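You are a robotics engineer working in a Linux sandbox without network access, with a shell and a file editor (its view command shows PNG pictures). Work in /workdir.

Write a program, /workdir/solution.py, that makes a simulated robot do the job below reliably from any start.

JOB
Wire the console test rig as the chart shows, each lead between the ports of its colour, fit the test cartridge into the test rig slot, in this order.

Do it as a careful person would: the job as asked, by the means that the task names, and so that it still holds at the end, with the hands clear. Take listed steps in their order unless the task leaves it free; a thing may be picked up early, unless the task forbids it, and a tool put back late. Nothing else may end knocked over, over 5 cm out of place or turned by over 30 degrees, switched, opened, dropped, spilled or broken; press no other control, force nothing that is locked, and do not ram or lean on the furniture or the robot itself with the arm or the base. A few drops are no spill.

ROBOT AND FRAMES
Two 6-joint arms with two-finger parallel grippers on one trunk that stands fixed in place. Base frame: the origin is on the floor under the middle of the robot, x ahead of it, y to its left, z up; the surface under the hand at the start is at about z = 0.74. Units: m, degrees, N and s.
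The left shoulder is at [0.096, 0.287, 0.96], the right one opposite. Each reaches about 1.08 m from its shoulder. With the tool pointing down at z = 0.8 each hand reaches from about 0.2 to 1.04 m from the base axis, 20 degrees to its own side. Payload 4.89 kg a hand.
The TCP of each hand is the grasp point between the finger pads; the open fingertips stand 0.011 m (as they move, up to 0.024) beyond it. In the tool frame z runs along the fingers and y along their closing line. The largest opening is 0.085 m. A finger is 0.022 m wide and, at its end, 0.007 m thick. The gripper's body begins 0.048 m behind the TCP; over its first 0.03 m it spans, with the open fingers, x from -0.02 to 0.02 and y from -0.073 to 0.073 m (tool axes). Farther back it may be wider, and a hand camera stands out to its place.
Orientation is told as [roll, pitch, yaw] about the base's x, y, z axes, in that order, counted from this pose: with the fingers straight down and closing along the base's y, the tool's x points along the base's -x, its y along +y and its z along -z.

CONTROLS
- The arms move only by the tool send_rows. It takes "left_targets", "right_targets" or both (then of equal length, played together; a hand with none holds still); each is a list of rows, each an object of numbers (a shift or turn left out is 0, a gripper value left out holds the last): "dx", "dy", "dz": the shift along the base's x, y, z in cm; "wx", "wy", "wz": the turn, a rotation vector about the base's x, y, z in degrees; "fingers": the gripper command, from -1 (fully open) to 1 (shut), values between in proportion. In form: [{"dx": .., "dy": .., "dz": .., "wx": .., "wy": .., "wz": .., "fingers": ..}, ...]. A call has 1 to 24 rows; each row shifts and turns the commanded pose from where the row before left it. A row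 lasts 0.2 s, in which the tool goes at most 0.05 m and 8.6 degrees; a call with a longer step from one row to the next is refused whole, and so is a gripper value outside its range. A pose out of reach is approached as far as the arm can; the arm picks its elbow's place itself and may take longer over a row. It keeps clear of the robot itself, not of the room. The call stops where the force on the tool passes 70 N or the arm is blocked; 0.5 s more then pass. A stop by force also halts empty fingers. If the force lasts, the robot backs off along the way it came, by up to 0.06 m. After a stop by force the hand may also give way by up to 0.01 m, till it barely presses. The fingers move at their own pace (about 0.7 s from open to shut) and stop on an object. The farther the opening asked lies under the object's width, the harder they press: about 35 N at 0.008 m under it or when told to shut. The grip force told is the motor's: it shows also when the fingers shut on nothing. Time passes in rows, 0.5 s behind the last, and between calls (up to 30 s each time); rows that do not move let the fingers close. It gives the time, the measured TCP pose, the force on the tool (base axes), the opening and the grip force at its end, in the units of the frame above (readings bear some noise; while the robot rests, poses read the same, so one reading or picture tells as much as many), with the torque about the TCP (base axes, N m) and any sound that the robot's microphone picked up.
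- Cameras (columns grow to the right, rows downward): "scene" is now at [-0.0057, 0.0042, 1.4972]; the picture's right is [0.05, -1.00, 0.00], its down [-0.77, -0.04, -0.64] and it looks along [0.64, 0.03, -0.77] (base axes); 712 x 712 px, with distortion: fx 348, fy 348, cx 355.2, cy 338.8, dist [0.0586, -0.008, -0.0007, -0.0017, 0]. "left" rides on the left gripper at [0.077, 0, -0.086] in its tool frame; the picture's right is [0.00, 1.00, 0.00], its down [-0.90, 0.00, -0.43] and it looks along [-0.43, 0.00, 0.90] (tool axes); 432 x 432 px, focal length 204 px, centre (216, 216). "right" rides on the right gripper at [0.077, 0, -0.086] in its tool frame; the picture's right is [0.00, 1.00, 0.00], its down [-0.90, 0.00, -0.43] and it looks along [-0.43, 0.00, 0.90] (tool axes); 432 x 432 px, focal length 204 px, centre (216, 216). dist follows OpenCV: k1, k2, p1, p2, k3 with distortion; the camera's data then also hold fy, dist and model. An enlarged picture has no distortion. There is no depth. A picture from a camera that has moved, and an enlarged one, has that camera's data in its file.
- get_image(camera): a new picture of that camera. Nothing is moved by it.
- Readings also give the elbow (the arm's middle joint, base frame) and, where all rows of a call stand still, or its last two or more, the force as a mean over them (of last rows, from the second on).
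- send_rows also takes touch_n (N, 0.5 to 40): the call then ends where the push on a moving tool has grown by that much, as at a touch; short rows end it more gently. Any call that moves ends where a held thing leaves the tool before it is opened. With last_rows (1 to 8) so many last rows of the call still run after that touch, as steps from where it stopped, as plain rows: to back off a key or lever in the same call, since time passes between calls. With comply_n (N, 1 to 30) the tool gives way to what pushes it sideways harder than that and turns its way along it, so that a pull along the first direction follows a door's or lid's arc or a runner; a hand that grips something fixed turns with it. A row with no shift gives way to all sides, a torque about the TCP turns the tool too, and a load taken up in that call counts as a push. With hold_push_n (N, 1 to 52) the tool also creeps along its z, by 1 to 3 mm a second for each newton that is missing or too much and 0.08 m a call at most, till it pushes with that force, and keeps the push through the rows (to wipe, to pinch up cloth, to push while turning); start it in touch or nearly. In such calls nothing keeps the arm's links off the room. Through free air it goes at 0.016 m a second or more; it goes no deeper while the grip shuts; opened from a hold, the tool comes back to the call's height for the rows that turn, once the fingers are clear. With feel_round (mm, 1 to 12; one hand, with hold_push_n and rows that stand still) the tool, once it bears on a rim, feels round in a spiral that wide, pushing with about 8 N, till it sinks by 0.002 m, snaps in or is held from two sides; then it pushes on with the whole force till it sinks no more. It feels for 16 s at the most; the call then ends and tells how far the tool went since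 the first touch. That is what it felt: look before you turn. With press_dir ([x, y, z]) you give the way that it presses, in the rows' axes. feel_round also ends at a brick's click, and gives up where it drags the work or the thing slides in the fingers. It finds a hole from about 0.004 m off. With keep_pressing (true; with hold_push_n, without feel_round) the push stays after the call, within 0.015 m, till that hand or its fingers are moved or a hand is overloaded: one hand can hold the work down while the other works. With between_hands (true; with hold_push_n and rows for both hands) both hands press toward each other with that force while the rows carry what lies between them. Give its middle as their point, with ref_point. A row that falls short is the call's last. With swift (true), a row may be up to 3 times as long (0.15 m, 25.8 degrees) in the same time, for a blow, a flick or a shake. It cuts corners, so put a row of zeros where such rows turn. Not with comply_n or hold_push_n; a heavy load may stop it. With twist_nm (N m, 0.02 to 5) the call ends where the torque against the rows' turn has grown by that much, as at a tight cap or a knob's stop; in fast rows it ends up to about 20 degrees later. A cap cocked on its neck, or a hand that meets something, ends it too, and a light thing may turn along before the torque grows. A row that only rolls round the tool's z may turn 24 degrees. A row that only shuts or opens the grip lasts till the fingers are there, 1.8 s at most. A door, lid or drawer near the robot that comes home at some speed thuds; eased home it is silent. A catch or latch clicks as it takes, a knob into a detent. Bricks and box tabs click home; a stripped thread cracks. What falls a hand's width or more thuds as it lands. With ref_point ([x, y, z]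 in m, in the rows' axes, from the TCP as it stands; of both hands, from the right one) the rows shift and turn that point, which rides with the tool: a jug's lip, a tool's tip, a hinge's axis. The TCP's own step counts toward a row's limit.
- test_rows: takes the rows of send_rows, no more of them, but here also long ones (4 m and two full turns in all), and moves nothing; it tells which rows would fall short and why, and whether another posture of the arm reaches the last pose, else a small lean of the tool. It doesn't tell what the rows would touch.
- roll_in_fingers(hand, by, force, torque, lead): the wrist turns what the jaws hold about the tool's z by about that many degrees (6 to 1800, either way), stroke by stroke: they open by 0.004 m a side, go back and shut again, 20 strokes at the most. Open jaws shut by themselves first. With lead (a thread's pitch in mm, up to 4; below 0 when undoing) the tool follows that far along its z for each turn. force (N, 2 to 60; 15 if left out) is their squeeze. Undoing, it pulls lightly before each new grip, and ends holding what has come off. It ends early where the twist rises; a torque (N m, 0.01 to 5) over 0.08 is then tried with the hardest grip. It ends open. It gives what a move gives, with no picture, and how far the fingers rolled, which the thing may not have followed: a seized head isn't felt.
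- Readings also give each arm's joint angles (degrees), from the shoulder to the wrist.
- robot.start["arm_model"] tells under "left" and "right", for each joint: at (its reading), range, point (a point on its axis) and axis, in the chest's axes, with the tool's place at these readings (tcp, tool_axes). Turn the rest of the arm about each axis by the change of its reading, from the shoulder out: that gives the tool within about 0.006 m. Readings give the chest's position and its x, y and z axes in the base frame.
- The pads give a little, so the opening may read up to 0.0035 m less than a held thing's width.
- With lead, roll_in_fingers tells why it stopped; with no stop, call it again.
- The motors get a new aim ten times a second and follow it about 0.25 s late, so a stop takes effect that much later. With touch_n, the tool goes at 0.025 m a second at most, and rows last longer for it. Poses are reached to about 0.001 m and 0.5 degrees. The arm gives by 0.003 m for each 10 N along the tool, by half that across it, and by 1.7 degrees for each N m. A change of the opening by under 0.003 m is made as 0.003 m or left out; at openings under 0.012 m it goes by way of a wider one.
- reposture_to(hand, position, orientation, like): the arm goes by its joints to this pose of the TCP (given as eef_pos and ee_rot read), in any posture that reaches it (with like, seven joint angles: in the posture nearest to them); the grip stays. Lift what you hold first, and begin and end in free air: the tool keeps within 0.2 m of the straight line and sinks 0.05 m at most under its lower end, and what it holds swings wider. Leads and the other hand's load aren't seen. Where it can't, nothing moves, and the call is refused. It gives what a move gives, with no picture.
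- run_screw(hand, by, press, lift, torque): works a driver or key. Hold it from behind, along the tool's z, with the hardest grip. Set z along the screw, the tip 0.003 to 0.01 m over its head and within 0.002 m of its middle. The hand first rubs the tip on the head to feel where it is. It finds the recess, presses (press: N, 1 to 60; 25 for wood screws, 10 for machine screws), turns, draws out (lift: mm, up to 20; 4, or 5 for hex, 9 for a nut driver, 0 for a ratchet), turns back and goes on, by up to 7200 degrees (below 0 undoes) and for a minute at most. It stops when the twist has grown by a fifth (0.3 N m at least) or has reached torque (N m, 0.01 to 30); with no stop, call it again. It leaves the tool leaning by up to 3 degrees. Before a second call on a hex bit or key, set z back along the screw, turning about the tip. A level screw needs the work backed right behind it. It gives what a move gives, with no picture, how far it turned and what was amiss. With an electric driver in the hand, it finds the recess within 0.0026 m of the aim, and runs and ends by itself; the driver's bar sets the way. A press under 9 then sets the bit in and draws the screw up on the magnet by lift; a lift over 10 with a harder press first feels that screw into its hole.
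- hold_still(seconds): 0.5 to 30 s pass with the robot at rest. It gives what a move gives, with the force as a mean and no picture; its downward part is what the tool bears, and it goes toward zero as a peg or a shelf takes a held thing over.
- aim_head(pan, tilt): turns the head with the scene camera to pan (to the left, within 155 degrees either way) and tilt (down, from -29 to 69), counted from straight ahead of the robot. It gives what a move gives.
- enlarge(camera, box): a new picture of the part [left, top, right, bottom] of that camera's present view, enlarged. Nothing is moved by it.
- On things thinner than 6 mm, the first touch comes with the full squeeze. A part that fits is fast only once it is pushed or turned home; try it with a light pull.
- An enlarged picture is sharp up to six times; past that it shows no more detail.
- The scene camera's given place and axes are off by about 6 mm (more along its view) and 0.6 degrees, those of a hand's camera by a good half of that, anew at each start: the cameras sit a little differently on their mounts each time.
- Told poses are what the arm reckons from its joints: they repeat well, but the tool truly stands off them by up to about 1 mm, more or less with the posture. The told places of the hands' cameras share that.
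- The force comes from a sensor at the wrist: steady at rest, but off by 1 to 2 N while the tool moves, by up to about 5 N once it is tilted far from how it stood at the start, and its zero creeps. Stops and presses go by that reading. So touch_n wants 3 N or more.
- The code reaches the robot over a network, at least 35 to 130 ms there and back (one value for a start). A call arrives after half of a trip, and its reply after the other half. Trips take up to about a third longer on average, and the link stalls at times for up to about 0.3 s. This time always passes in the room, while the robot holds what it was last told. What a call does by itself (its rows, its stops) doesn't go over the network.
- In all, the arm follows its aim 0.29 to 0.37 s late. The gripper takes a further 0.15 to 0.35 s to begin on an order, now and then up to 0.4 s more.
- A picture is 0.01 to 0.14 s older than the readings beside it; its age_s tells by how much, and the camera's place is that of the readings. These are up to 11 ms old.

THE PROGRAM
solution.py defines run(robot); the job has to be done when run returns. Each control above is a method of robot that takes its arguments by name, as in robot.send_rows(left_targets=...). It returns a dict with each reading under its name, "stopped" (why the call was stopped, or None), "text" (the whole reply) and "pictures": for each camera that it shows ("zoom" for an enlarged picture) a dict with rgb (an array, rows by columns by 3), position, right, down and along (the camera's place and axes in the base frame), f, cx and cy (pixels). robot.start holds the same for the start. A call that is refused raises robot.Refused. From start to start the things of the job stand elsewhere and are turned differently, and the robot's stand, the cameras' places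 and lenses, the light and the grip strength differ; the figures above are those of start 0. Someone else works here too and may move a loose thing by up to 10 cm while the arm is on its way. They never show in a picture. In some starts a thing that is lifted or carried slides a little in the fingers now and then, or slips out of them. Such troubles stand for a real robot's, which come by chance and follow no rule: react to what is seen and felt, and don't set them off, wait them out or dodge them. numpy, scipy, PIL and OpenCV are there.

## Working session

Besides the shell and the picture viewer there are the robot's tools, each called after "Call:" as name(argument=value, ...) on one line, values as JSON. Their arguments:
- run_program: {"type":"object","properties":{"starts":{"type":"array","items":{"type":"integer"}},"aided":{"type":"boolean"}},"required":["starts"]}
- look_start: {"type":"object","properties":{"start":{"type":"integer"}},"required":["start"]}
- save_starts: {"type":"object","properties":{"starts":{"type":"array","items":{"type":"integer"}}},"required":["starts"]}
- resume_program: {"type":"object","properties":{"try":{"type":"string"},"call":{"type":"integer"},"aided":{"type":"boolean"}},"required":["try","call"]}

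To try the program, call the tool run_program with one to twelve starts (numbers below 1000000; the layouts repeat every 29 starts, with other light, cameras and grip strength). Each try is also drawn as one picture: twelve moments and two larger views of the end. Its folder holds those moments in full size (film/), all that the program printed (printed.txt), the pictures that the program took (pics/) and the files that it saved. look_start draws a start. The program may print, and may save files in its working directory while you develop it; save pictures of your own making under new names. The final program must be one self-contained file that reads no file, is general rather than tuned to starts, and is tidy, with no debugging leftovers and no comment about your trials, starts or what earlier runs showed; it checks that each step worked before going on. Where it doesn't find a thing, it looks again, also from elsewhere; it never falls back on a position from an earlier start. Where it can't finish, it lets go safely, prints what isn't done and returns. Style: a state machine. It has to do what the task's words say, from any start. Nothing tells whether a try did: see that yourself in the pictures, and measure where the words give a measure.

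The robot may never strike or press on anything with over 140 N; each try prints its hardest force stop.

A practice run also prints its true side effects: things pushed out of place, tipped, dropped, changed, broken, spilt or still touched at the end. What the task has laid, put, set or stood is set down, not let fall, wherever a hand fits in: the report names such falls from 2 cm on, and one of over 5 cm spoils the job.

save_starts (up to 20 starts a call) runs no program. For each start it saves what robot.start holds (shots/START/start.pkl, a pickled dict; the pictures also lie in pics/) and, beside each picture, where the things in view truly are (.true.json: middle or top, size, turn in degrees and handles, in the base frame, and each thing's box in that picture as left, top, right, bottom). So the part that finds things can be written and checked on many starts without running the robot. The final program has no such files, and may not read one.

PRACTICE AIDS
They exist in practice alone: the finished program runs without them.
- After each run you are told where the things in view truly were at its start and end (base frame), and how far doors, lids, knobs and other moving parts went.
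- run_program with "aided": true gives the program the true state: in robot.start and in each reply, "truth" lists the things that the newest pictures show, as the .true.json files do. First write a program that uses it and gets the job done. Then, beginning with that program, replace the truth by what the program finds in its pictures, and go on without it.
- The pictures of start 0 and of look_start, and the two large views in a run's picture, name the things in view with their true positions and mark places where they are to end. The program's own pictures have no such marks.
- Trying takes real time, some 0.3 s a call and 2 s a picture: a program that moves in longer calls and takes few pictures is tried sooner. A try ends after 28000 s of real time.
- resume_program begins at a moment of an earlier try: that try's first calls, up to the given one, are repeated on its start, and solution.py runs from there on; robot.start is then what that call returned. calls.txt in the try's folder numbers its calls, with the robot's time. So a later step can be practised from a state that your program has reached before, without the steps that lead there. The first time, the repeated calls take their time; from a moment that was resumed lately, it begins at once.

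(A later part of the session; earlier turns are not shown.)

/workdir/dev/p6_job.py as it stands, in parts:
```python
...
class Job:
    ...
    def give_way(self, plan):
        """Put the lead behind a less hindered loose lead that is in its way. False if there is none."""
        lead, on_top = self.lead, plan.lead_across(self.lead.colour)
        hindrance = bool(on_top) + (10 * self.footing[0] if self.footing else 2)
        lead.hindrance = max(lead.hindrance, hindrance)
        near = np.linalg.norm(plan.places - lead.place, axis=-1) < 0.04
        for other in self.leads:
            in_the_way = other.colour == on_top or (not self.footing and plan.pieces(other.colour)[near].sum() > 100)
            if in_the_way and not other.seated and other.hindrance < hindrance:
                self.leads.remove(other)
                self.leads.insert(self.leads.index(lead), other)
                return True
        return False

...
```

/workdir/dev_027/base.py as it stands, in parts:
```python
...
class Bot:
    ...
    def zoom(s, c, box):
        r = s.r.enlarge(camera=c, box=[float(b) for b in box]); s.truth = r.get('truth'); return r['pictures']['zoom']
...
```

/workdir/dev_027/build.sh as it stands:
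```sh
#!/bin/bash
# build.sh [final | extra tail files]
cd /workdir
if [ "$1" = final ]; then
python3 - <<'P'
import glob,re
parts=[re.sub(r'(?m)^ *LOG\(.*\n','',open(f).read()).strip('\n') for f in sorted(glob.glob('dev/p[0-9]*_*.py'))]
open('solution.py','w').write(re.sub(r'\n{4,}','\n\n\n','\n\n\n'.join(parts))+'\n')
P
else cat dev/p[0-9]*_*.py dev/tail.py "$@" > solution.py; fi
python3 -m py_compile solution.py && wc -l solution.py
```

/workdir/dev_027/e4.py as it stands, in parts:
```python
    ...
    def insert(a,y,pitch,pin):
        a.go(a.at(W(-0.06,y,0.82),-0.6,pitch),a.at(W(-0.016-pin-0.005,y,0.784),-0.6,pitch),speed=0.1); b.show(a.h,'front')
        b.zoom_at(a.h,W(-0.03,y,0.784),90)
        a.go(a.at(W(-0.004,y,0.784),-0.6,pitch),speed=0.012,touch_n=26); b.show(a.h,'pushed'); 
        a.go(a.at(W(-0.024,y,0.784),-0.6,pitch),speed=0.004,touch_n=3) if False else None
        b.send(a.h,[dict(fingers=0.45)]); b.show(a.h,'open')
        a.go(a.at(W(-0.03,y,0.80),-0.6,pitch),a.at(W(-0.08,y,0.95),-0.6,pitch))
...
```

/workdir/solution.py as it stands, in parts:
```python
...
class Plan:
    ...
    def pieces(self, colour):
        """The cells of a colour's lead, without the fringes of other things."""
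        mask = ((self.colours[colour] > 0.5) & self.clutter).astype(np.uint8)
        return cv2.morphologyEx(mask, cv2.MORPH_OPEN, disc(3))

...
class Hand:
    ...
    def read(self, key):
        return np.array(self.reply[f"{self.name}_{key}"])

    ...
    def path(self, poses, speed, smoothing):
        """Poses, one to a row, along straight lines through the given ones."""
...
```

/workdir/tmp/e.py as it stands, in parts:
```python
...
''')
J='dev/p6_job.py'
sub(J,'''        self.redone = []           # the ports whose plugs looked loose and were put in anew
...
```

```bash
cd /workdir && for s in 667 669 681; do echo "=== $s"; grep -E "==|heard|STOP|pushed|wiring|gap|port " runs/036_start$s/log.txt | awk '{printf "%s | ", $0} /== choose_lead/{print ""}' | sed -E 's/ +/ /g' | cut -c1-900 | head -30; done
```

```text
=== 667
 0 0.0 == survey | 4 4.8 == calibrate | 34 51.4 == choose_lead | 
 34 51.4 == find_plug blue | 36 57.6 == sight_plug blue right | 38 60.9 == take_plug blue right | 42 66.6 == lay_lead blue right | 45 79.6 == check_hold blue right | 47 82.5 inhand moved [ 2.5 -0. 0.2] p 1.3 (-3.4) 1 1 err[ 1.6 -0.3 -0.8] dyaw -0.5 dpitch 1.6 (true -5) w 0.0125 port -0.2839 1 | 47 82.5 == sight_port blue right | 49 85.6 port [0.3 0.2 0. ] | 49 85.6 == push_plug blue right | 53 94.5 heard snap | 53 94.5 pushed snap [ 3.1 0.8 -0.3] [-2.5 0. 0.1] | 54 96.3 == let_go blue right | 56 99.1 == choose_lead blue right | 
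 56 99.1 == find_plug blue right | 58 101.9 == sight_plug blue right | 60 105.8 == take_plug blue right | 64 111.5 == raise_plug blue right | 65 113.0 == check_hold blue right | 67 115.3 inhand moved [ 0.3 0. -0. ] p -0.0 (-5.2) 1 1 err[ 0.5 1. -0.7] dyaw 4.3 dpitch -0.2 (true -5) w 0.0125 port -0.1707 -1.0 | 67 115.3 == sight_port blue right | 69 118.4 port [0.4 0.3 0. ] | 69 118.4 == push_plug blue right | 73 126.9 heard snap | 73 126.9 pushed snap [ 0.7 0.2 -0.2] [-3.3 0.4 0.3] | 74 128.4 == let_go blue right | 76 131.3 == choose_lead blue right | 
 76 131.3 == find_plug red right | 79 138.4 == sight_plug red left | 81 141.3 == take_plug red left | 85 147.6 == lay_lead red left | 88 159.6 == check_hold red left | 90 162.5 inhand moved [1.6 0. 0.9] p 2.7 (8.1) 1 1 err[ 1.5 0.3 -1.1] dyaw 1.6 dpitch 1.1 (true 7) w 0.012 port -0.1168 1 | 90 162.5 == sight_port red left | 92 165.6 port [ 0.6 -0. 0. ] | 92 165.6 == push_plug red left | 96 173.7 heard snap | 96 173.7 pushed snap [ 1.6 0.5 -0.5] [-0.7 0.8 -0.5] | 97 175.5 == let_go red left | 99 178.3 == choose_lead red left | 
 99 178.3 == find_plug red left | 101 181.1 == unplug red left | 105 189.8 heard pop | 105 189.8 == lay_lead red left | 108 201.2 == check_hold red left | 110 204.1 inhand moved [ 0.5 -0. 0.2] p 0.7 (5.9) 1 1 err[ 0.3 -0.4 -0.4] dyaw 0.2 dpitch -0.1 (true 6) w 0.012 port -0.1168 1 | 110 204.1 == sight_port red left | 112 207.3 port [ 0.1 -0.1 0. ] | 112 207.3 == push_plug red left | 116 215.2 heard snap | 116 215.2 pushed snap [0.5 0.6 0.1] [-0.6 0.6 -1. ] | 117 216.9 == let_go red left | 119 219.8 == choose_lead red left | 
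119 219.8 == find_plug red left | 121 222.5 == sight_plug red left | 123 227.0 == take_plug red left | 127 232.9 == raise_plug red left | 128 234.4 == check_hold red left | 130 236.4 inhand moved [-0.4 0. -0.1] p -0.0 (5.4) 1 1 err[ 0.5 -0. -0.9] dyaw -0.7 dpitch 0.4 (true 5) w 0.012 port 0.0564 -1.0 | 130 236.4 == sight_port red left | 132 239.4 port [-0.3 0.2 0. ] | 132 239.4 == push_plug red left | 136 247.3 heard snap | 136 247.3 pushed snap [ 0.5 0.6 -0.3] [-0.7 0.2 -0.2] | 137 248.9 == let_go red left | 139 251.8 == choose_lead red left | 
139 251.8 == find_plug white left | 142 258.2 == sight_plug white right | 144 260.6 == take_plug white right | 148 266.6 == lay_lead white right | 151 280.1 == check_hold white right | 153 283.0 inhand moved [ 1.6 -0. 0.5] p 1.1 (6.3) 1 1 err[ 1.5 -0.8 -0.3] dyaw 0.6 dpitch 0.3 (true 6) w 0.0125 port -0.0717 1 | 153 283.0 == sight_port white right | 155 286.3 port [-0.1 -0.8 0. ] | 155 286.3 == push_plug white right | 159 294.5 heard snap | 159 294.5 pushed snap [ 1.9 1. -0.7] [-1.6 -0.5 0.3] | 160 295.9 == let_go white right | 162 298.8 == choose_lead white right | 
162 298.8 == find_plug white right | 164 301.4 == sight_plug white right | 166 305.1 == take_plug white right | 170 311.1 == raise_plug white right | 171 312.6 == check_hold white right | 173 314.8 inhand moved [-0.7 -0. 1.1] p 4.2 (8.5) 1 1 err[0.1 2.4 0.3] dyaw 8.6 dpitch 3.5 (true 5) w 0.0125 port 0.1016 -1.0 | 173 314.8 == sight_port white right | 175 317.8 port [0. 0.2 0. ] | 175 317.8 == push_plug white right | 179 325.7 heard snap | 179 325.7 pushed snap [-0. 0.6 0.8] [-2.1 -1.4 2.1] | 180 327.3 == let_go white right | 182 330.5 == choose_lead white right | 
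182 330.5 == find_plug yellow right | 185 338.9 == sight_plug yellow left | 187 342.4 == take_plug yellow left | 191 348.5 == lay_lead yellow left | 194 360.6 == check_hold yellow left | 196 363.5 inhand moved [-0.9 0. 1. ] p 4.0 (9.2) 1 1 err[ 0.5 -0.6 -0.4] dyaw -1.8 dpitch -0.8 (true 10) w 0.012 port -0.0267 1 | 196 363.5 == sight_port yellow left | 198 366.6 port [-0.2 -0.1 0. ] | 198 366.6 == push_plug yellow left | 202 374.5 heard snap | 202 374.5 pushed snap [ 1.2 0.8 -0.6] [-1. -0.2 0.1] | 203 376.3 == let_go yellow left | 205 379.1 == choose_lead yellow left | 
205 379.1 == find_plug yellow left | 216 391.5 == unplug yellow right | 220 399.5 heard pop | 220 399.5 == lay_lead yellow right | 223 410.8 == check_hold yellow right | 225 413.7 inhand moved [1.9 0. 0.8] p 2.2 (7.0) 1 1 err[ 0.6 -0.9 0.1] dyaw -2.2 dpitch 1.0 (true 6) w 0.012 port -0.0267 1 | 225 413.7 == sight_port yellow right | 227 416.8 port [-0.3 -0.1 0. ] | 227 416.8 == push_plug yellow right | 231 424.8 heard snap | 231 424.8 pushed snap [1.9 0.9 0. ] [-2. -0.4 3.1] | 232 426.6 == let_go yellow right | 234 429.4 == choose_lead yellow right | 
234 429.4 == find_plug yellow right | 245 442.7 == sight_plug yellow left | 247 446.9 == take_plug yellow left | 251 452.6 == raise_plug yellow left | 252 454.1 == check_hold yellow left | 254 455.4 inhand moved [ 0.5 -0. -0.4] p -1.6 (3.6) 1 1 err[ 0.4 -0.2 -0.8] dyaw 0.6 dpitch -0.4 (true 4) w 0.012 port 0.1466 -1.0 | 254 455.4 == sight_port yellow left | 256 458.4 port [0.6 0.1 0. ] | 256 458.4 == push_plug yellow left | 260 466.5 heard snap | 260 466.5 pushed snap [ 0.5 0.2 -1.2] [ 0.3 -0.2 -1.5] | 261 468.1 == let_go yellow left | 263 470.9 == choose_lead yellow left | 
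263 470.9 == find_plug black left | 265 473.9 == sight_plug black left | 267 475.9 == take_plug black left | 271 482.0 == lay_lead black left | 274 492.2 == check_hold black left | 276 495.2 inhand moved [ 1.8 -0. -1.2] p -4.6 (-2.5) 1 1 err[ 1.7 -0.7 -1.1] dyaw -0.6 dpitch -2.5 (true 0) w 0.0125 port 0.2066 1 | 276 495.2 == sight_port black left | 278 498.3 port [-0.8 -0.3 0. ] | 278 498.3 == push_plug black left | 282 506.3 heard snap | 282 506.3 pushed snap [ 1.7 0.6 -0.5] [ 0. 0.1 -0.3] | 283 508.2 == let_go black left | 285 511.1 == choose_lead black left | 
285 511.1 == find_plug black left | 287 513.8 == sight_plug black left | 289 517.8 == take_plug black left | 293 523.8 == raise_plug black left | 294 525.3 == check_hold black left | 296 527.6 inhand moved [ 1.4 0. -0.3] p -1.2 (0.5) 1 1 err[ 0.7 0.4 -0.7] dyaw 0.2 dpitch -0.5 (true 1) w 0.012 port 0.2985 -1.0 | 296 527.6 == sight_port black left | 298 530.8 port [ 0.1 -0. 0. ] | 298 530.8 == push_plug black left | 302 539.0 heard snap | 302 539.0 pushed snap [ 1.3 0.4 -0.4] [-1.6 0.6 0.1] | 303 540.6 == let_go black left | 305 543.7 == choose_lead black left | 
305 543.7 == check_wiring left | 307 546.3 gaps [1. 1.] | 309 547.9 gaps [1. 1. 1.] | 311 550.4 gaps [1. 1. 1.] | 314 558.5 gaps [1. 2.] | 314 558.5 == find_cartridge right | 319 569.0 == sight_cartridge left | 323 573.5 == take_cartridge left | 328 582.5 == push_cartridge left | 333 597.1 heard snap | 337 603.5 == check_cartridge left | 339 606.8 == finish left | 
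=== 669
 0 0.0 == survey | 4 5.4 == calibrate | 34 51.1 == choose_lead | 
 34 51.1 == find_plug blue | 36 57.1 == choose_lead blue right | 
 36 57.1 == find_plug black right | 39 64.4 == sight_plug black left | 41 66.7 == take_plug black left | 45 73.5 == lay_lead black left | 48 83.7 == check_hold black left | 50 86.7 inhand moved [ 1.3 -0. -1.2] p -4.4 (-2.1) 1 1 err[ 1.9 -0.1 -0.6] dyaw 0.1 dpitch -1.1 (true -1) w 0.0124 port 0.2066 1 | 50 86.7 == sight_port black left | 52 89.7 port [ 1.4 -0.3 0. ] | 52 89.7 == push_plug black left | 56 97.8 heard snap | 56 97.8 pushed snap [ 0.7 -0.3 -0.9] [-1.3 0. -0.9] | 57 99.7 == let_go black left | 59 102.5 == choose_lead black left | 
 59 102.5 == find_plug black left | 61 105.3 == sight_plug black left | 63 109.0 == take_plug black left | 67 114.7 == raise_plug black left | 68 116.3 == check_hold black left | 70 119.0 inhand moved [ 0.9 0. -0.5] p -1.7 (0.3) 1 1 err[ 1.3 -0.4 -0.1] dyaw -3.4 dpitch -0.7 (true 1) w 0.012 port 0.2985 -1.0 | 70 119.0 == sight_port black left | 72 122.1 port [-0.4 0.6 0. ] | 72 122.1 == push_plug black left | 76 130.2 heard snap | 76 130.2 pushed snap [ 0.7 -0.9 0. ] [-1.2 -0.1 -0.1] | 77 131.8 == let_go black left | 79 134.7 == choose_lead black left | 
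 79 134.7 == find_plug blue left | 82 141.1 == choose_lead blue right | 
 82 141.1 == find_plug yellow right | 85 149.3 == sight_plug yellow left | 87 151.9 == take_plug yellow left | 91 158.1 == lay_lead yellow left | 95 172.9 == check_hold yellow left | 97 175.8 inhand moved [0.6 0. 0. ] p -0.1 (5.3) 1 1 err[ 1.6 -0.3 -0.3] dyaw -0.4 dpitch 1.3 (true 4) w 0.0124 port 0.1466 -1 | 97 175.8 == sight_port yellow left | 99 179.0 port [-0.3 0.1 0. ] | 99 179.0 == push_plug yellow left | 103 187.2 heard snap | 103 187.2 pushed snap [ 1.3 -1.1 -1.8] [-3.7 0. 0.7] | 104 188.6 == let_go yellow left | 106 191.4 == choose_lead yellow left | 
106 191.4 == find_plug yellow left | 108 194.1 == sight_plug yellow left | 110 198.4 == take_plug yellow left | 114 204.5 == raise_plug yellow left | 115 206.0 == check_hold yellow left | 117 207.9 inhand moved [ 0.4 0. -0.5] p -1.5 (-16.4) 1 1 err[ 2. -1.2 -0.6] dyaw -4.6 dpitch -0.4 (true -16) w 0.0124 port -0.0267 1.0 | 117 207.9 == sight_port yellow left | 119 211.2 port [-0.1 -0.2 0. ] | 119 211.2 == push_plug yellow left | 123 218.9 heard snap | 123 218.9 pushed snap [ 0.4 -1. -0.3] [-2.6 0.5 0.2] | 124 220.4 == let_go yellow left | 126 223.2 == choose_lead yellow left | 
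126 223.2 == find_plug blue left | 129 231.2 == sight_plug blue right | 131 234.5 == take_plug blue right | 135 240.9 == lay_lead blue right | 138 251.4 == check_hold blue right | 140 254.3 inhand moved [ 1.6 -0. 0.1] p 1.0 (-4.1) 1 1 err[ 2.9 0.2 -0.5] dyaw -0.3 dpitch -0.1 (true -4) w 0.0124 port -0.1707 -1 | 140 254.3 == sight_port blue right | 142 257.7 port [ 0.3 -0.3 0. ] | 142 257.7 == push_plug blue right | 146 266.4 heard snap | 146 266.4 pushed snap [ 2.2 -0.1 -0.4] [-0.8 -0.5 -1. ] | 147 268.3 == let_go blue right | 149 271.1 == choose_lead blue right | 
149 271.1 == find_plug blue right | 151 273.8 == unplug blue right | 155 282.8 heard pop | 155 282.8 == lay_lead blue right | 158 294.2 == check_hold blue right | 160 297.1 inhand moved [ 0.9 -0. -0. ] p 0.1 (-5.3) 1 1 err[ 1.7 -0.1 0.3] dyaw -0.1 dpitch -1.3 (true -4) w 0.0124 port -0.1707 -1 | 160 297.1 == sight_port blue right | 162 300.2 port [0.3 0.2 0. ] | 162 300.2 == push_plug blue right | 166 308.1 pushed [-3.3 -0.4 -0.2] [ 0.2 -1.2 -0.1] | 168 310.9 == check_hold blue right | 170 313.8 inhand moved [-1.3 -0. 0.4] p 0.9 (-3.9) 1 1 err[ 1. -0.5 0.6] dyaw -0.1 dpitch -2.9 (true -1) w 0.0124 port -0.1707 -1 | 170 313.8 == sight_port blue right | 172 316.8 port [-0.1 -0. 0. ] | 172 316.8 == push_plug blue right | 176 327.2 heard snap | 176 327.2 STOP stopped in row 5 (right hand): it sank and bears again, or is held from two sides; the commanded pose is now the measured one | 176 32
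179 331.8 == find_plug blue right | 181 334.5 == sight_plug blue right | 183 340.0 == take_plug blue right | 190 350.0 == raise_plug blue right | 191 351.6 == check_hold blue right | 193 354.1 inhand moved [1.2 0. 0. ] p 0.8 (-9.1) 1 1 err[ 2.7 0.6 -1.3] dyaw -0.1 dpitch 0.9 (true -10) w 0.0124 port -0.2839 1.0 | 193 354.1 == sight_port blue right | 195 357.2 port [-0.5 0.1 0. ] | 195 357.2 == push_plug blue right | 199 365.9 heard snap | 199 365.9 pushed snap [ 2. -0.1 -0.9] [-0.4 -0.9 0. ] | 200 367.4 == let_go blue right | 202 370.2 == choose_lead blue right | 
202 370.2 == find_plug red right | 205 376.5 == sight_plug red left | 207 379.2 == take_plug red left | 211 385.4 == lay_lead red left | 215 402.6 == check_hold red left | 217 405.4 inhand moved [-0.3 -0. 1.2] p 4.3 (9.1) 1 1 err[ 1.9 0.3 -0.5] dyaw -1.3 dpitch 1.1 (true 8) w 0.012 port -0.1168 -1 | 217 405.4 == sight_port red left | 219 408.5 port [-1.1 0.4 0. ] | 219 408.5 == push_plug red left | 223 416.6 heard snap | 223 416.6 pushed snap [ 1.1 -0.8 -0.2] [-2.2 -0.8 2. ] | 224 418.1 == let_go red left | 226 421.1 == choose_lead red left | 
226 421.1 == find_plug red left | 229 428.7 == sight_plug red right | 231 432.4 == take_plug red right | 235 438.6 == raise_plug red right | 236 440.0 == check_hold red right | 238 444.5 inhand moved [ 1.5 -0. 0.9] p 2.9 (7.7) 1 1 err[ 2.4 3.1 -0.7] dyaw 11.6 dpitch -0.3 (true 8) w 0.012 port 0.0564 -1.0 | 238 444.5 == sight_port red right | 240 447.6 port [ 0.6 -0.3 0. ] | 240 447.6 == push_plug red right | 244 455.5 heard snap | 244 455.5 pushed snap [ 0.8 -0.1 -0.5] [-1.7 0.1 1. ] | 245 457.4 == let_go red right | 247 460.2 == choose_lead red right | 
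247 460.2 == find_plug white right | 249 463.9 == sight_plug white right | 251 466.6 == take_plug white right | 255 472.8 == lay_lead white right | 258 485.9 == check_hold white right | 260 488.8 inhand moved [-0.6 -0. 0.5] p 1.9 (4.7) 1 1 err[ 1.1 0.4 -0.2] dyaw 0.6 dpitch -1.3 (true 6) w 0.012 port -0.0717 1 | 260 488.8 == sight_port white right | 262 491.9 port [-0.3 0. 0. ] | 262 491.9 == push_plug white right | 266 499.9 heard snap | 266 499.9 pushed snap [ 0.5 -0.1 -0.1] [-0.3 -1.2 -0.6] | 267 501.7 == let_go white right | 269 504.5 == choose_lead white right | 
269 504.5 == find_plug white right | 271 507.4 == sight_plug white right | 273 511.4 == take_plug white right | 277 517.5 == raise_plug white right | 278 519.0 == check_hold white right | 280 520.9 inhand moved [0.4 0. 0. ] p 0.1 (3.1) 1 1 err[ 2. -1.4 -0.5] dyaw -5.9 dpitch -1.9 (true 5) w 0.0124 port 0.1016 -1.0 | 280 520.9 == sight_port white right | 282 524.0 port [-0.1 -0.3 0. ] | 282 524.0 == push_plug white right | 286 532.0 heard snap | 286 532.0 pushed snap [ 0.9 -0.2 -0.6] [-2.5 -0.7 0.3] | 287 533.8 == let_go white right | 289 536.8 == choose_lead white right | 
289 536.8 == check_wiring right | 291 540.3 gaps [1. 0.5] | 293 542.8 gaps [1.5 1.5 2. ] | 295 545.3 gaps [1. 1.5 1.5] | 298 553.7 gaps [-0.5 -0.5] | 298 553.7 == find_cartridge left | 302 557.4 == sight_cartridge left | 306 562.7 == take_cartridge left | 311 571.9 == push_cartridge left | 316 586.5 heard snap | 320 592.3 == check_cartridge left | 322 595.9 == finish left | 
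=== 681
 0 0.0 == survey | 4 5.3 == calibrate | 34 47.7 == choose_lead | 
 34 47.7 == find_plug blue | 36 52.2 == choose_lead blue right | 
 36 52.2 == find_plug white right | 38 53.8 == sight_plug white right | 40 55.7 == take_plug white right | 47 64.8 == lay_lead white right | 50 78.5 == check_hold white right | 52 81.3 inhand moved [2.4 0. 0.5] p 1.3 (5.6) 1 1 err[ 3.2 0.2 -0.2] dyaw -0.7 dpitch -0.4 (true 6) w 0.0124 port -0.0717 1 | 52 81.3 == sight_port white right | 54 84.4 port [0.2 0. 0. ] | 54 84.4 == push_plug white right | 58 92.4 heard snap | 58 92.4 pushed snap [ 3.2 1.2 -0.6] [-0.5 2.9 0.1] | 59 94.2 == let_go white right | 61 97.0 == choose_lead white right | 
 61 97.0 == find_plug white right | 63 99.7 == sight_plug white right | 65 103.3 == take_plug white right | 69 109.1 == raise_plug white right | 70 110.5 == check_hold white right | 72 112.2 inhand moved [ 0.2 -0. -0. ] p -0.1 (3.0) 1 1 err[-0.1 0.2 0. ] dyaw 0.7 dpitch -2.0 (true 5) w 0.012 port 0.1016 -1.0 | 72 112.2 == sight_port white right | 74 115.2 port [ 0.2 -0. 0. ] | 74 115.2 == push_plug white right | 78 123.0 heard snap | 78 123.0 pushed snap [-0. 0.9 -0.4] [-0.8 0.5 0.4] | 79 124.5 == let_go white right | 81 127.3 == choose_lead white right | 
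 81 127.3 == find_plug blue right | 83 132.3 == sight_plug blue right | 85 134.4 == take_plug blue right | 89 140.9 == lay_lead blue right | 92 151.6 == check_hold blue right | 94 154.4 inhand moved [-0.2 0. 0.2] p 0.5 (-4.4) 1 1 err[ 0. 0.4 -0. ] dyaw -0.2 dpitch -0.4 (true -4) w 0.0124 port -0.1707 -1 | 94 154.4 == sight_port blue right | 96 157.4 port [0.4 0.1 0. ] | 96 157.4 == push_plug blue right | 100 165.7 heard snap | 100 165.7 pushed snap [-0. 1. -0.5] [-0.1 2.6 -0.6] | 101 167.4 == let_go blue right | 103 170.1 == choose_lead blue right | 
103 170.1 == find_plug blue right | 105 172.8 == sight_plug blue right | 107 176.7 == take_plug blue right | 111 182.3 == raise_plug blue right | 112 183.8 == check_hold blue right | 114 186.2 inhand moved [ 1.4 -0. 0.4] p 1.9 (-3.4) 1 1 err[ 3.1 -0.8 -0.6] dyaw -4.7 dpitch 1.6 (true -5) w 0.0124 port -0.2839 1.0 | 114 186.2 == sight_port blue right | 116 189.2 port [-0.3 -0. 0. ] | 116 189.2 == push_plug blue right | 120 197.9 heard snap | 120 197.9 pushed snap [ 3.4 1.2 -0.3] [-1.8 3.1 0.8] | 121 199.4 == let_go blue right | 123 202.3 == choose_lead blue right | 
123 202.3 == find_plug red right | 126 206.8 == sight_plug red left | 128 208.5 == take_plug red left | 132 214.1 == lay_lead red left | 135 224.9 == check_hold red left | 137 227.8 inhand moved [ 0.8 0. -0.8] p -3.2 (2.2) 1 1 err[ 1.3 -0.9 -1.9] dyaw -0.4 dpitch -2.8 (true 5) w 0.0124 port 0.0564 1 | 137 227.8 == sight_port red left | 139 230.8 port [ 0.1 -0.6 0. ] | 139 230.8 == push_plug red left | 143 237.6 pushed [-6.9 -0.3 -0.2] [-1. 0.4 -1. ] | 145 240.2 == check_hold red left | 147 243.1 inhand moved [0.7 0. 0.3] p 1.0 (2.6) 1 1 err[ 2.3 -0.5 -3. ] dyaw -0.6 dpitch -2.4 (true 5) w 0.0124 port 0.0564 1 | 147 243.1 == sight_port red left | 149 246.1 port [-0.1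 -0. 0. ] | 149 246.1 == push_plug red left | 153 257.2 heard snap | 153 257.2 STOP stopped in row 5 (left hand): it sank and bears again, or is held from two sides; the commanded pose is now the measured one | 153 257.2 pushe
156 261.5 == find_plug red left | 158 264.2 == sight_plug red left | 160 268.1 == take_plug red left | 164 273.6 == raise_plug red left | 165 275.1 == check_hold red left | 167 279.7 inhand moved [ 0.8 -0. -1.1] p -4.2 (0.2) 1 1 err[ 0. -0.2 -1.6] dyaw 0.8 dpitch -4.8 (true 5) w 0.012 port -0.1168 1.0 | 167 279.7 == sight_port red left | 169 282.7 port [0.4 0.5 0. ] | 169 282.7 == push_plug red left | 173 289.6 pushed [-7.5 -0.5 -0.8] [-0.2 0.8 0.1] | 175 292.1 == check_hold red left | 177 295.0 inhand moved [ 0.1 -0. 0.4] p 1.5 (1.6) 1 1 err[ 0.6 -0.3 -1.9] dyaw 0.5 dpitch -4.4 (true 6) w 0.012 port -0.1168 1.0 | 177 295.0 == sight_port red left | 179 298.0 port [-0.3 0.1 0. ] | 179 298.0 == push_plug red left | 183 309.1 heard snap | 183 309.1 STOP stopped in row 5 (left hand): it sank and bears again, or is held from two sides; the commanded pose is now the measured one | 183 309.1 pu
186 313.4 == find_plug yellow left | 190 321.2 == sight_plug yellow left | 192 323.3 == take_plug yellow left | 196 329.9 == lay_lead yellow left | 199 342.4 == check_hold yellow left | 201 345.2 inhand moved [ 0.6 0. -0.8] p -3.1 (2.2) 1 1 err[ 1.7 0.1 -2.7] dyaw -0.6 dpitch -2.8 (true 5) w 0.0124 port -0.0267 1 | 201 345.2 == sight_port yellow left | 203 348.2 port [ 0.2 -0.5 0. ] | 203 348.2 == push_plug yellow left | 207 355.1 pushed [-6.7 -0.5 -0.2] [-0.9 1.1 -0.6] | 209 357.7 == check_hold yellow left | 211 360.5 inhand moved [ 0.6 -0. 0.5] p 1.9 (3.6) 1 1 err[ 1.9 -0.3 -1.6] dyaw -0.7 dpitch -1.4 (true 5) w 0.0124 port -0.0267 1 | 211 360.5 == sight_port yellow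 left | 213 363.5 port [0. 0.3 0. ] | 213 363.5 == push_plug yellow left | 217 376.6 heard snap | 217 376.6 STOP stopped in row 5 (left hand): it sank and bears again, or is held from two sides; the commanded pose is now the
220 380.9 == find_plug yellow left | 222 383.6 == sight_plug yellow left | 224 387.3 == take_plug yellow left | 228 392.7 == raise_plug yellow left | 229 394.2 == check_hold yellow left | 231 395.7 inhand moved [ 0. -0. -0.3] p -1.1 (3.9) 1 1 err[-0.5 0.8 -1.5] dyaw 1.2 dpitch -0.1 (true 4) w 0.012 port 0.1466 -1.0 | 231 395.7 == sight_port yellow left | 233 398.7 port [ 0.6 -0.2 0. ] | 233 398.7 == push_plug yellow left | 237 405.3 pushed [-8.4 -0.2 -0.4] [-1.3 0.5 -1. ] | 239 407.8 == check_hold yellow left | 241 410.7 inhand moved [ 0.3 -0. 1.7] p 5.9 (10.2) 1 1 err[ 0.6 1.1 -2.1] dyaw 2.2 dpitch 0.2 (true 10) w 0.012 port 0.1466 -1.0 | 241 410.7 == sight_port yellow left | 243 413.7 port [-0.4 -0.2 0. ] | 243 413.7 == push_plug yellow left | 247 424.1 heard snap | 247 424.1 STOP stopped in row 5 (left hand): it sank and bears again, or is held from two sides; the commanded pose is no
250 428.4 == find_plug black left | 252 431.1 == sight_plug black left | 254 433.2 == take_plug black left | 258 438.7 == lay_lead black left | 261 448.7 == check_hold black left | 263 451.6 inhand moved [4.8 0. 0.9] p 2.7 (4.7) 1 1 err[ 4.2 -0.2 -2.7] dyaw -1.3 dpitch 0.7 (true 4) w 0.012 port 0.2066 1 | 263 451.6 == sight_port black left | 265 454.6 port [-0.1 -0.2 0. ] | 265 454.6 == push_plug black left | 269 462.8 heard snap | 269 462.8 pushed snap [ 4.2 2. -1.7] [-0.4 3.7 -0.2] | 270 464.3 == let_go black left | 272 467.1 == choose_lead black left | 
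272 467.1 == find_plug black left | 274 469.8 == unplug black left | 278 478.3 heard pop | 278 478.3 == lay_lead black left | 281 489.5 == check_hold black left | 283 492.4 inhand moved [ 2.2 -0. -0.1] p -0.6 (1.7) 1 1 err[ 1.9 -0.4 -1.2] dyaw -0.7 dpitch -1.3 (true 3) w 0.0124 port 0.2066 1 | 283 492.4 == sight_port black left | 285 495.4 port [ 0.1 -0. 0. ] | 285 495.4 == push_plug black left | 289 502.8 pushed [ 0.6 2.1 -1.3] [ 5.1 2.6 -2.9] | 291 505.4 == check_hold black left | 293 508.3 inhand moved [ 0.1 -0. 0.8] p 3.0 (4.3) 1 1 err[ 2.4 -1. -1.6] dyaw -0.5 dpitch -0.7 (true 5) w 0.0124 port 0.2066 1 | 293 508.3 == sight_port black left | 295 511.3 port [-0.2 0.2 0. ] | 295 511.3 == push_plug black left | 299 520.8 heard snap | 299 520.8 STOP stopped in row 5 (left hand): it sank and bears again, or is held from two sides; the commanded pose is now the measured one | 299 520.8 pus
302 525.3 == find_plug black left | 304 528.0 == sight_plug black left | 306 531.9 == take_plug black left | 310 537.3 == raise_plug black left | 311 538.8 == check_hold black left | 313 541.3 inhand moved [ 0.7 -0. -0.1] p -0.3 (1.7) 1 1 err[ 0.6 -1.7 -1.3] dyaw -6.7 dpitch -0.3 (true 2) w 0.012 port 0.2985 -1.0 | 313 541.3 == sight_port black left | 315 544.3 port [0.7 0.4 0. ] | 315 544.3 == push_plug black left | 319 551.3 pushed [-4.1 1.4 -1.3] [-0.2 4.2 -2. ] | 321 553.8 == check_hold black left | 323 556.7 inhand moved [-1.1 0. 1. ] p 3.7 (5.1) 1 1 err[ 0.9 -5.6 -0.8] dyaw -26.5 dpitch -0.9 (true 6) w 0.012 port 0.2985 -1.0 | 323 556.7 == sight_port black left | 325 559.7 port [-0.2 -0.3 0. ] | 325 559.7 == push_plug black left | 329 569.5 heard snap | 329 569.5 STOP stopped in row 5 (left hand): it sank and bears again, or is held from two sides; the commanded pose is now the mea
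332 574.0 == check_wiring left | 334 575.7 gaps [1. 1.] | 336 577.3 gaps [1.5 1.5 1.5] | 338 579.7 gaps [1.5 1.5 1.5] | 341 586.8 gaps [1. 1.] | 341 586.8 == find_cartridge right | 346 596.1 == sight_cartridge left | 350 600.6 == take_cartridge left | 355 609.6 == push_cartridge left | 360 625.3 heard snap | 363 630.4 == check_cartridge left | 365 633.7 == finish left | 
```

```bash
cd /workdir && grep -E "found|spot" runs/036_start669/log.txt | head -12; ls runs/036_start669/pics | head -40; for s in 667 675 676 678 680 688 672 686 670 677 681; do echo "== $s"; grep -E "found" runs/036_start$s/log.txt | grep -vE "None$" | cut -c1-200; done
```

```text
 34  51.1 spot blue [ 0.0978 -0.528   0.746 ]
 34  51.1 spot red [0.0098 0.556  0.746 ]
 34  51.1 spot white [-0.043  -0.4822  0.746 ]
 34  51.1 spot yellow [0.2951 0.4821 0.746 ]
 34  51.1 spot black [-0.0006  0.5118  0.746 ]
 36  57.1 found ['(0.097,-0.521,0.7460 y-27 p0.0 s1.06) room 0/24', '(0.117,-0.483,0.7460 y-28 p0.0 s1.06) room 0/24'] black
 39  64.4 found ['(-0.000,0.508,0.7460 y6 p0.0 s1.06) room 0/24', '(0.004,0.467,0.7460 y6 p0.0 s1.05) room 0/24'] None
 61 105.3 found ['(-0.031,0.486,0.7460 y65 p0.0 s1.06) room 0/24'] None
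 82 141.1 found ['(0.117,-0.483,0.7460 y-28 p0.0 s1.06) room 0/24', '(0.097,-0.521,0.7460 y-28 p0.0 s1.06) room 0/24'] yellow
 85 149.3 found ['(0.293,0.437,0.7460 y-13 p0.0 s1.05) room 0/24', '(0.302,0.478,0.7460 y-13 p0.0 s1.05) room 0/24'] None
108 194.1 found ['(-0.068,-0.128,0.7460 y-83 p0.0 s1.07) room 0/24'] None
129 231.2 found ['(0.097,-0.521,0.7460 y-28 p0.0 s1.06) room 0/24', '(0.117,-0.484,0.7460 y-28 p0.0 s1.06) room 0/24'] black
000_left.json
000_left.png
000_right.json
000_right.png
000_scene.json
000_scene.png
004_scene.json
004_scene.png
005_zoom.json
005_zoom.png
007_zoom.json
007_zoom.png
010_zoom.json
010_zoom.png
012_zoom.json
012_zoom.png
015_zoom.json
015_zoom.png
017_zoom.json
017_zoom.png
023_zoom.json
023_zoom.png
025_zoom.json
025_zoom.png
027_zoom.json
027_zoom.png
030_zoom.json
030_zoom.png
033_zoom.json
033_zoom.png
037_scene.json
037_scene.png
038_zoom.json
038_zoom.png
039_scene.json
039_scene.png
040_zoom.json
040_zoom.png
041_scene.json
041_scene.png
== 667
216 391.5 found ['(-0.073,0.039,0.7460 y77 p0.0 s0.95) room 0/0'] red
== 675
== 676
 79 132.6 found ['(-0.094,0.521,0.7460 y-3 p0.0 s1.05) room 0/0', '(-0.096,0.478,0.7460 y-4 p0.0 s1.04) room 24/20'] black
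103 173.7 found ['(-0.127,0.483,0.7460 y92 p0.0 s1.04) room 0/24'] red
== 678
 79 138.1 found ['(0.005,0.575,0.7460 y-0 p0.0 s1.07) room 0/24', '(0.006,0.533,0.7460 y2 p0.0 s1.06) room 0/24'] black
== 680
== 688
 36  51.1 found ['(0.060,-0.504,0.7460 y-13 p0.0 s1.06) room 0/24', '(0.069,-0.463,0.7460 y-13 p0.0 s1.06) room 0/24'] white
== 672
== 686
== 670
== 677
== 681
 36  52.2 found ['(0.124,-0.517,0.7460 y-17 p0.0 s1.06) room 0/24', '(0.137,-0.476,0.7460 y-17 p0.0 s1.06) room 0/24'] white
```

```bash
cd /workdir && ls runs/036_start669/pics | grep png | sed -n 20,32p; python3 - <<'P'
from PIL import Image
import glob
fs=sorted(glob.glob('runs/036_start669/pics/*zoom.png'))
print([f[-12:-9] for f in fs][:30])
P
```

```text
041_scene.png
042_zoom.png
044_zoom.png
048_zoom.png
051_zoom.png
063_zoom.png
066_zoom.png
077_zoom.png
079_zoom.png
088_zoom.png
090_zoom.png
103_zoom.png
107_zoom.png
['005', '007', '010', '012', '015', '017', '023', '025', '027', '030', '033', '038', '040', '042', '044', '048', '051', '063', '066', '077', '079', '088', '090', '103', '107', '109', '121', '124', '134', '136']
```

View /workdir/runs/036_start669/pics/044_zoom.png

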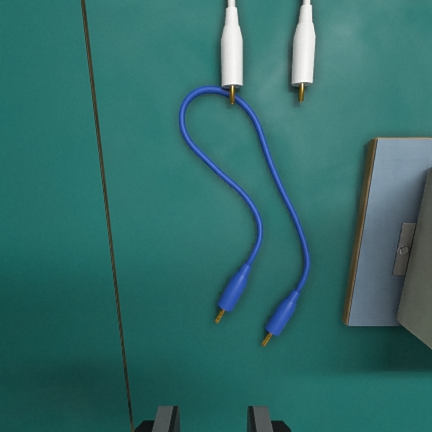

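```bash
cd /workdir && cat dev/ed.py && python3 - <<'P'
import sys; sys.path.insert(0,'dev')
p='dev/p6_job.py'
s=open(p).read()
old='''        for other in self.leads:
            in_the_way = other.colour == on_top or (not self.footing and plan.pieces(other.colour)[near].sum() > 100)
            if in_the_way and not other.seated and other.hindrance < hindrance:
'''
new='''        for other in self.leads:
            is_far = other.place is not None and np.linalg.norm(other.place - lead.place) > 0.35
            if other.seated or is_far:
                continue
            in_the_way = other.colour == on_top or (not self.footing and plan.pieces(other.colour)[near].sum() > 100)
            if in_the_way and other.hindrance < hindrance:
'''
assert s.count(old)==1
open(p,'w').write(s.replace(old,new))
P
dev/build.sh final && md5sum solution.py && awk 'length>120' solution.py | wc -l && grep -nE "LOG|truth|open\(|pickle|start [0-9]|run [0-9]" solution.py; python3 -m pyflakes solution.py 2>&1 | head; python3 - <<'P'
import ast,re,collections
src=open('/workdir/solution.py').read()
t=ast.parse(src)
names=set()
for n in ast.walk(t):
    if isinstance(n,(ast.FunctionDef,ast.ClassDef)): names.add(n.name)
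for n in t.body:
    if isinstance(n,ast.Assign):
        for x in ast.walk(n.targets[0]):
            if isinstance(x,ast.Name): names.add(x.id)
    if isinstance(n,(ast.Import,ast.ImportFrom)):
        for a in n.names: names.add(a.asname or a.name)
for n in ast.walk(t):
    if isinstance(n,ast.Attribute) and isinstance(n.ctx,ast.Store): names.add(n.attr)
print([n for n in names if len(re.findall(r'\b'+n+r'\b',src))<2])
P
```

```text
def sub(f,a,b,n=1):
    f='/workdir/dev/'+f; s=open(f).read(); assert s.count(a)>=1,(f,a); assert n==0 or s.count(a)==n,(f,a,s.count(a)); open(f,'w').write(s.replace(a,b))
def between(f,a,b,new):
    f='/workdir/dev/'+f; s=open(f).read(); i=s.index(a); j=s.index(b,i) if b else len(s); open(f,'w').write(s[:i]+new+s[j:])
1746 solution.py
39151f48715f3de332dc8edef8524413  solution.py
0
python3.13: No module named pyflakes
[]
```

```bash
cd /workdir && cp solution.py solution_037.py && rm -rf dev_037 && cp -r dev dev_037
```

```text
(no output)
```

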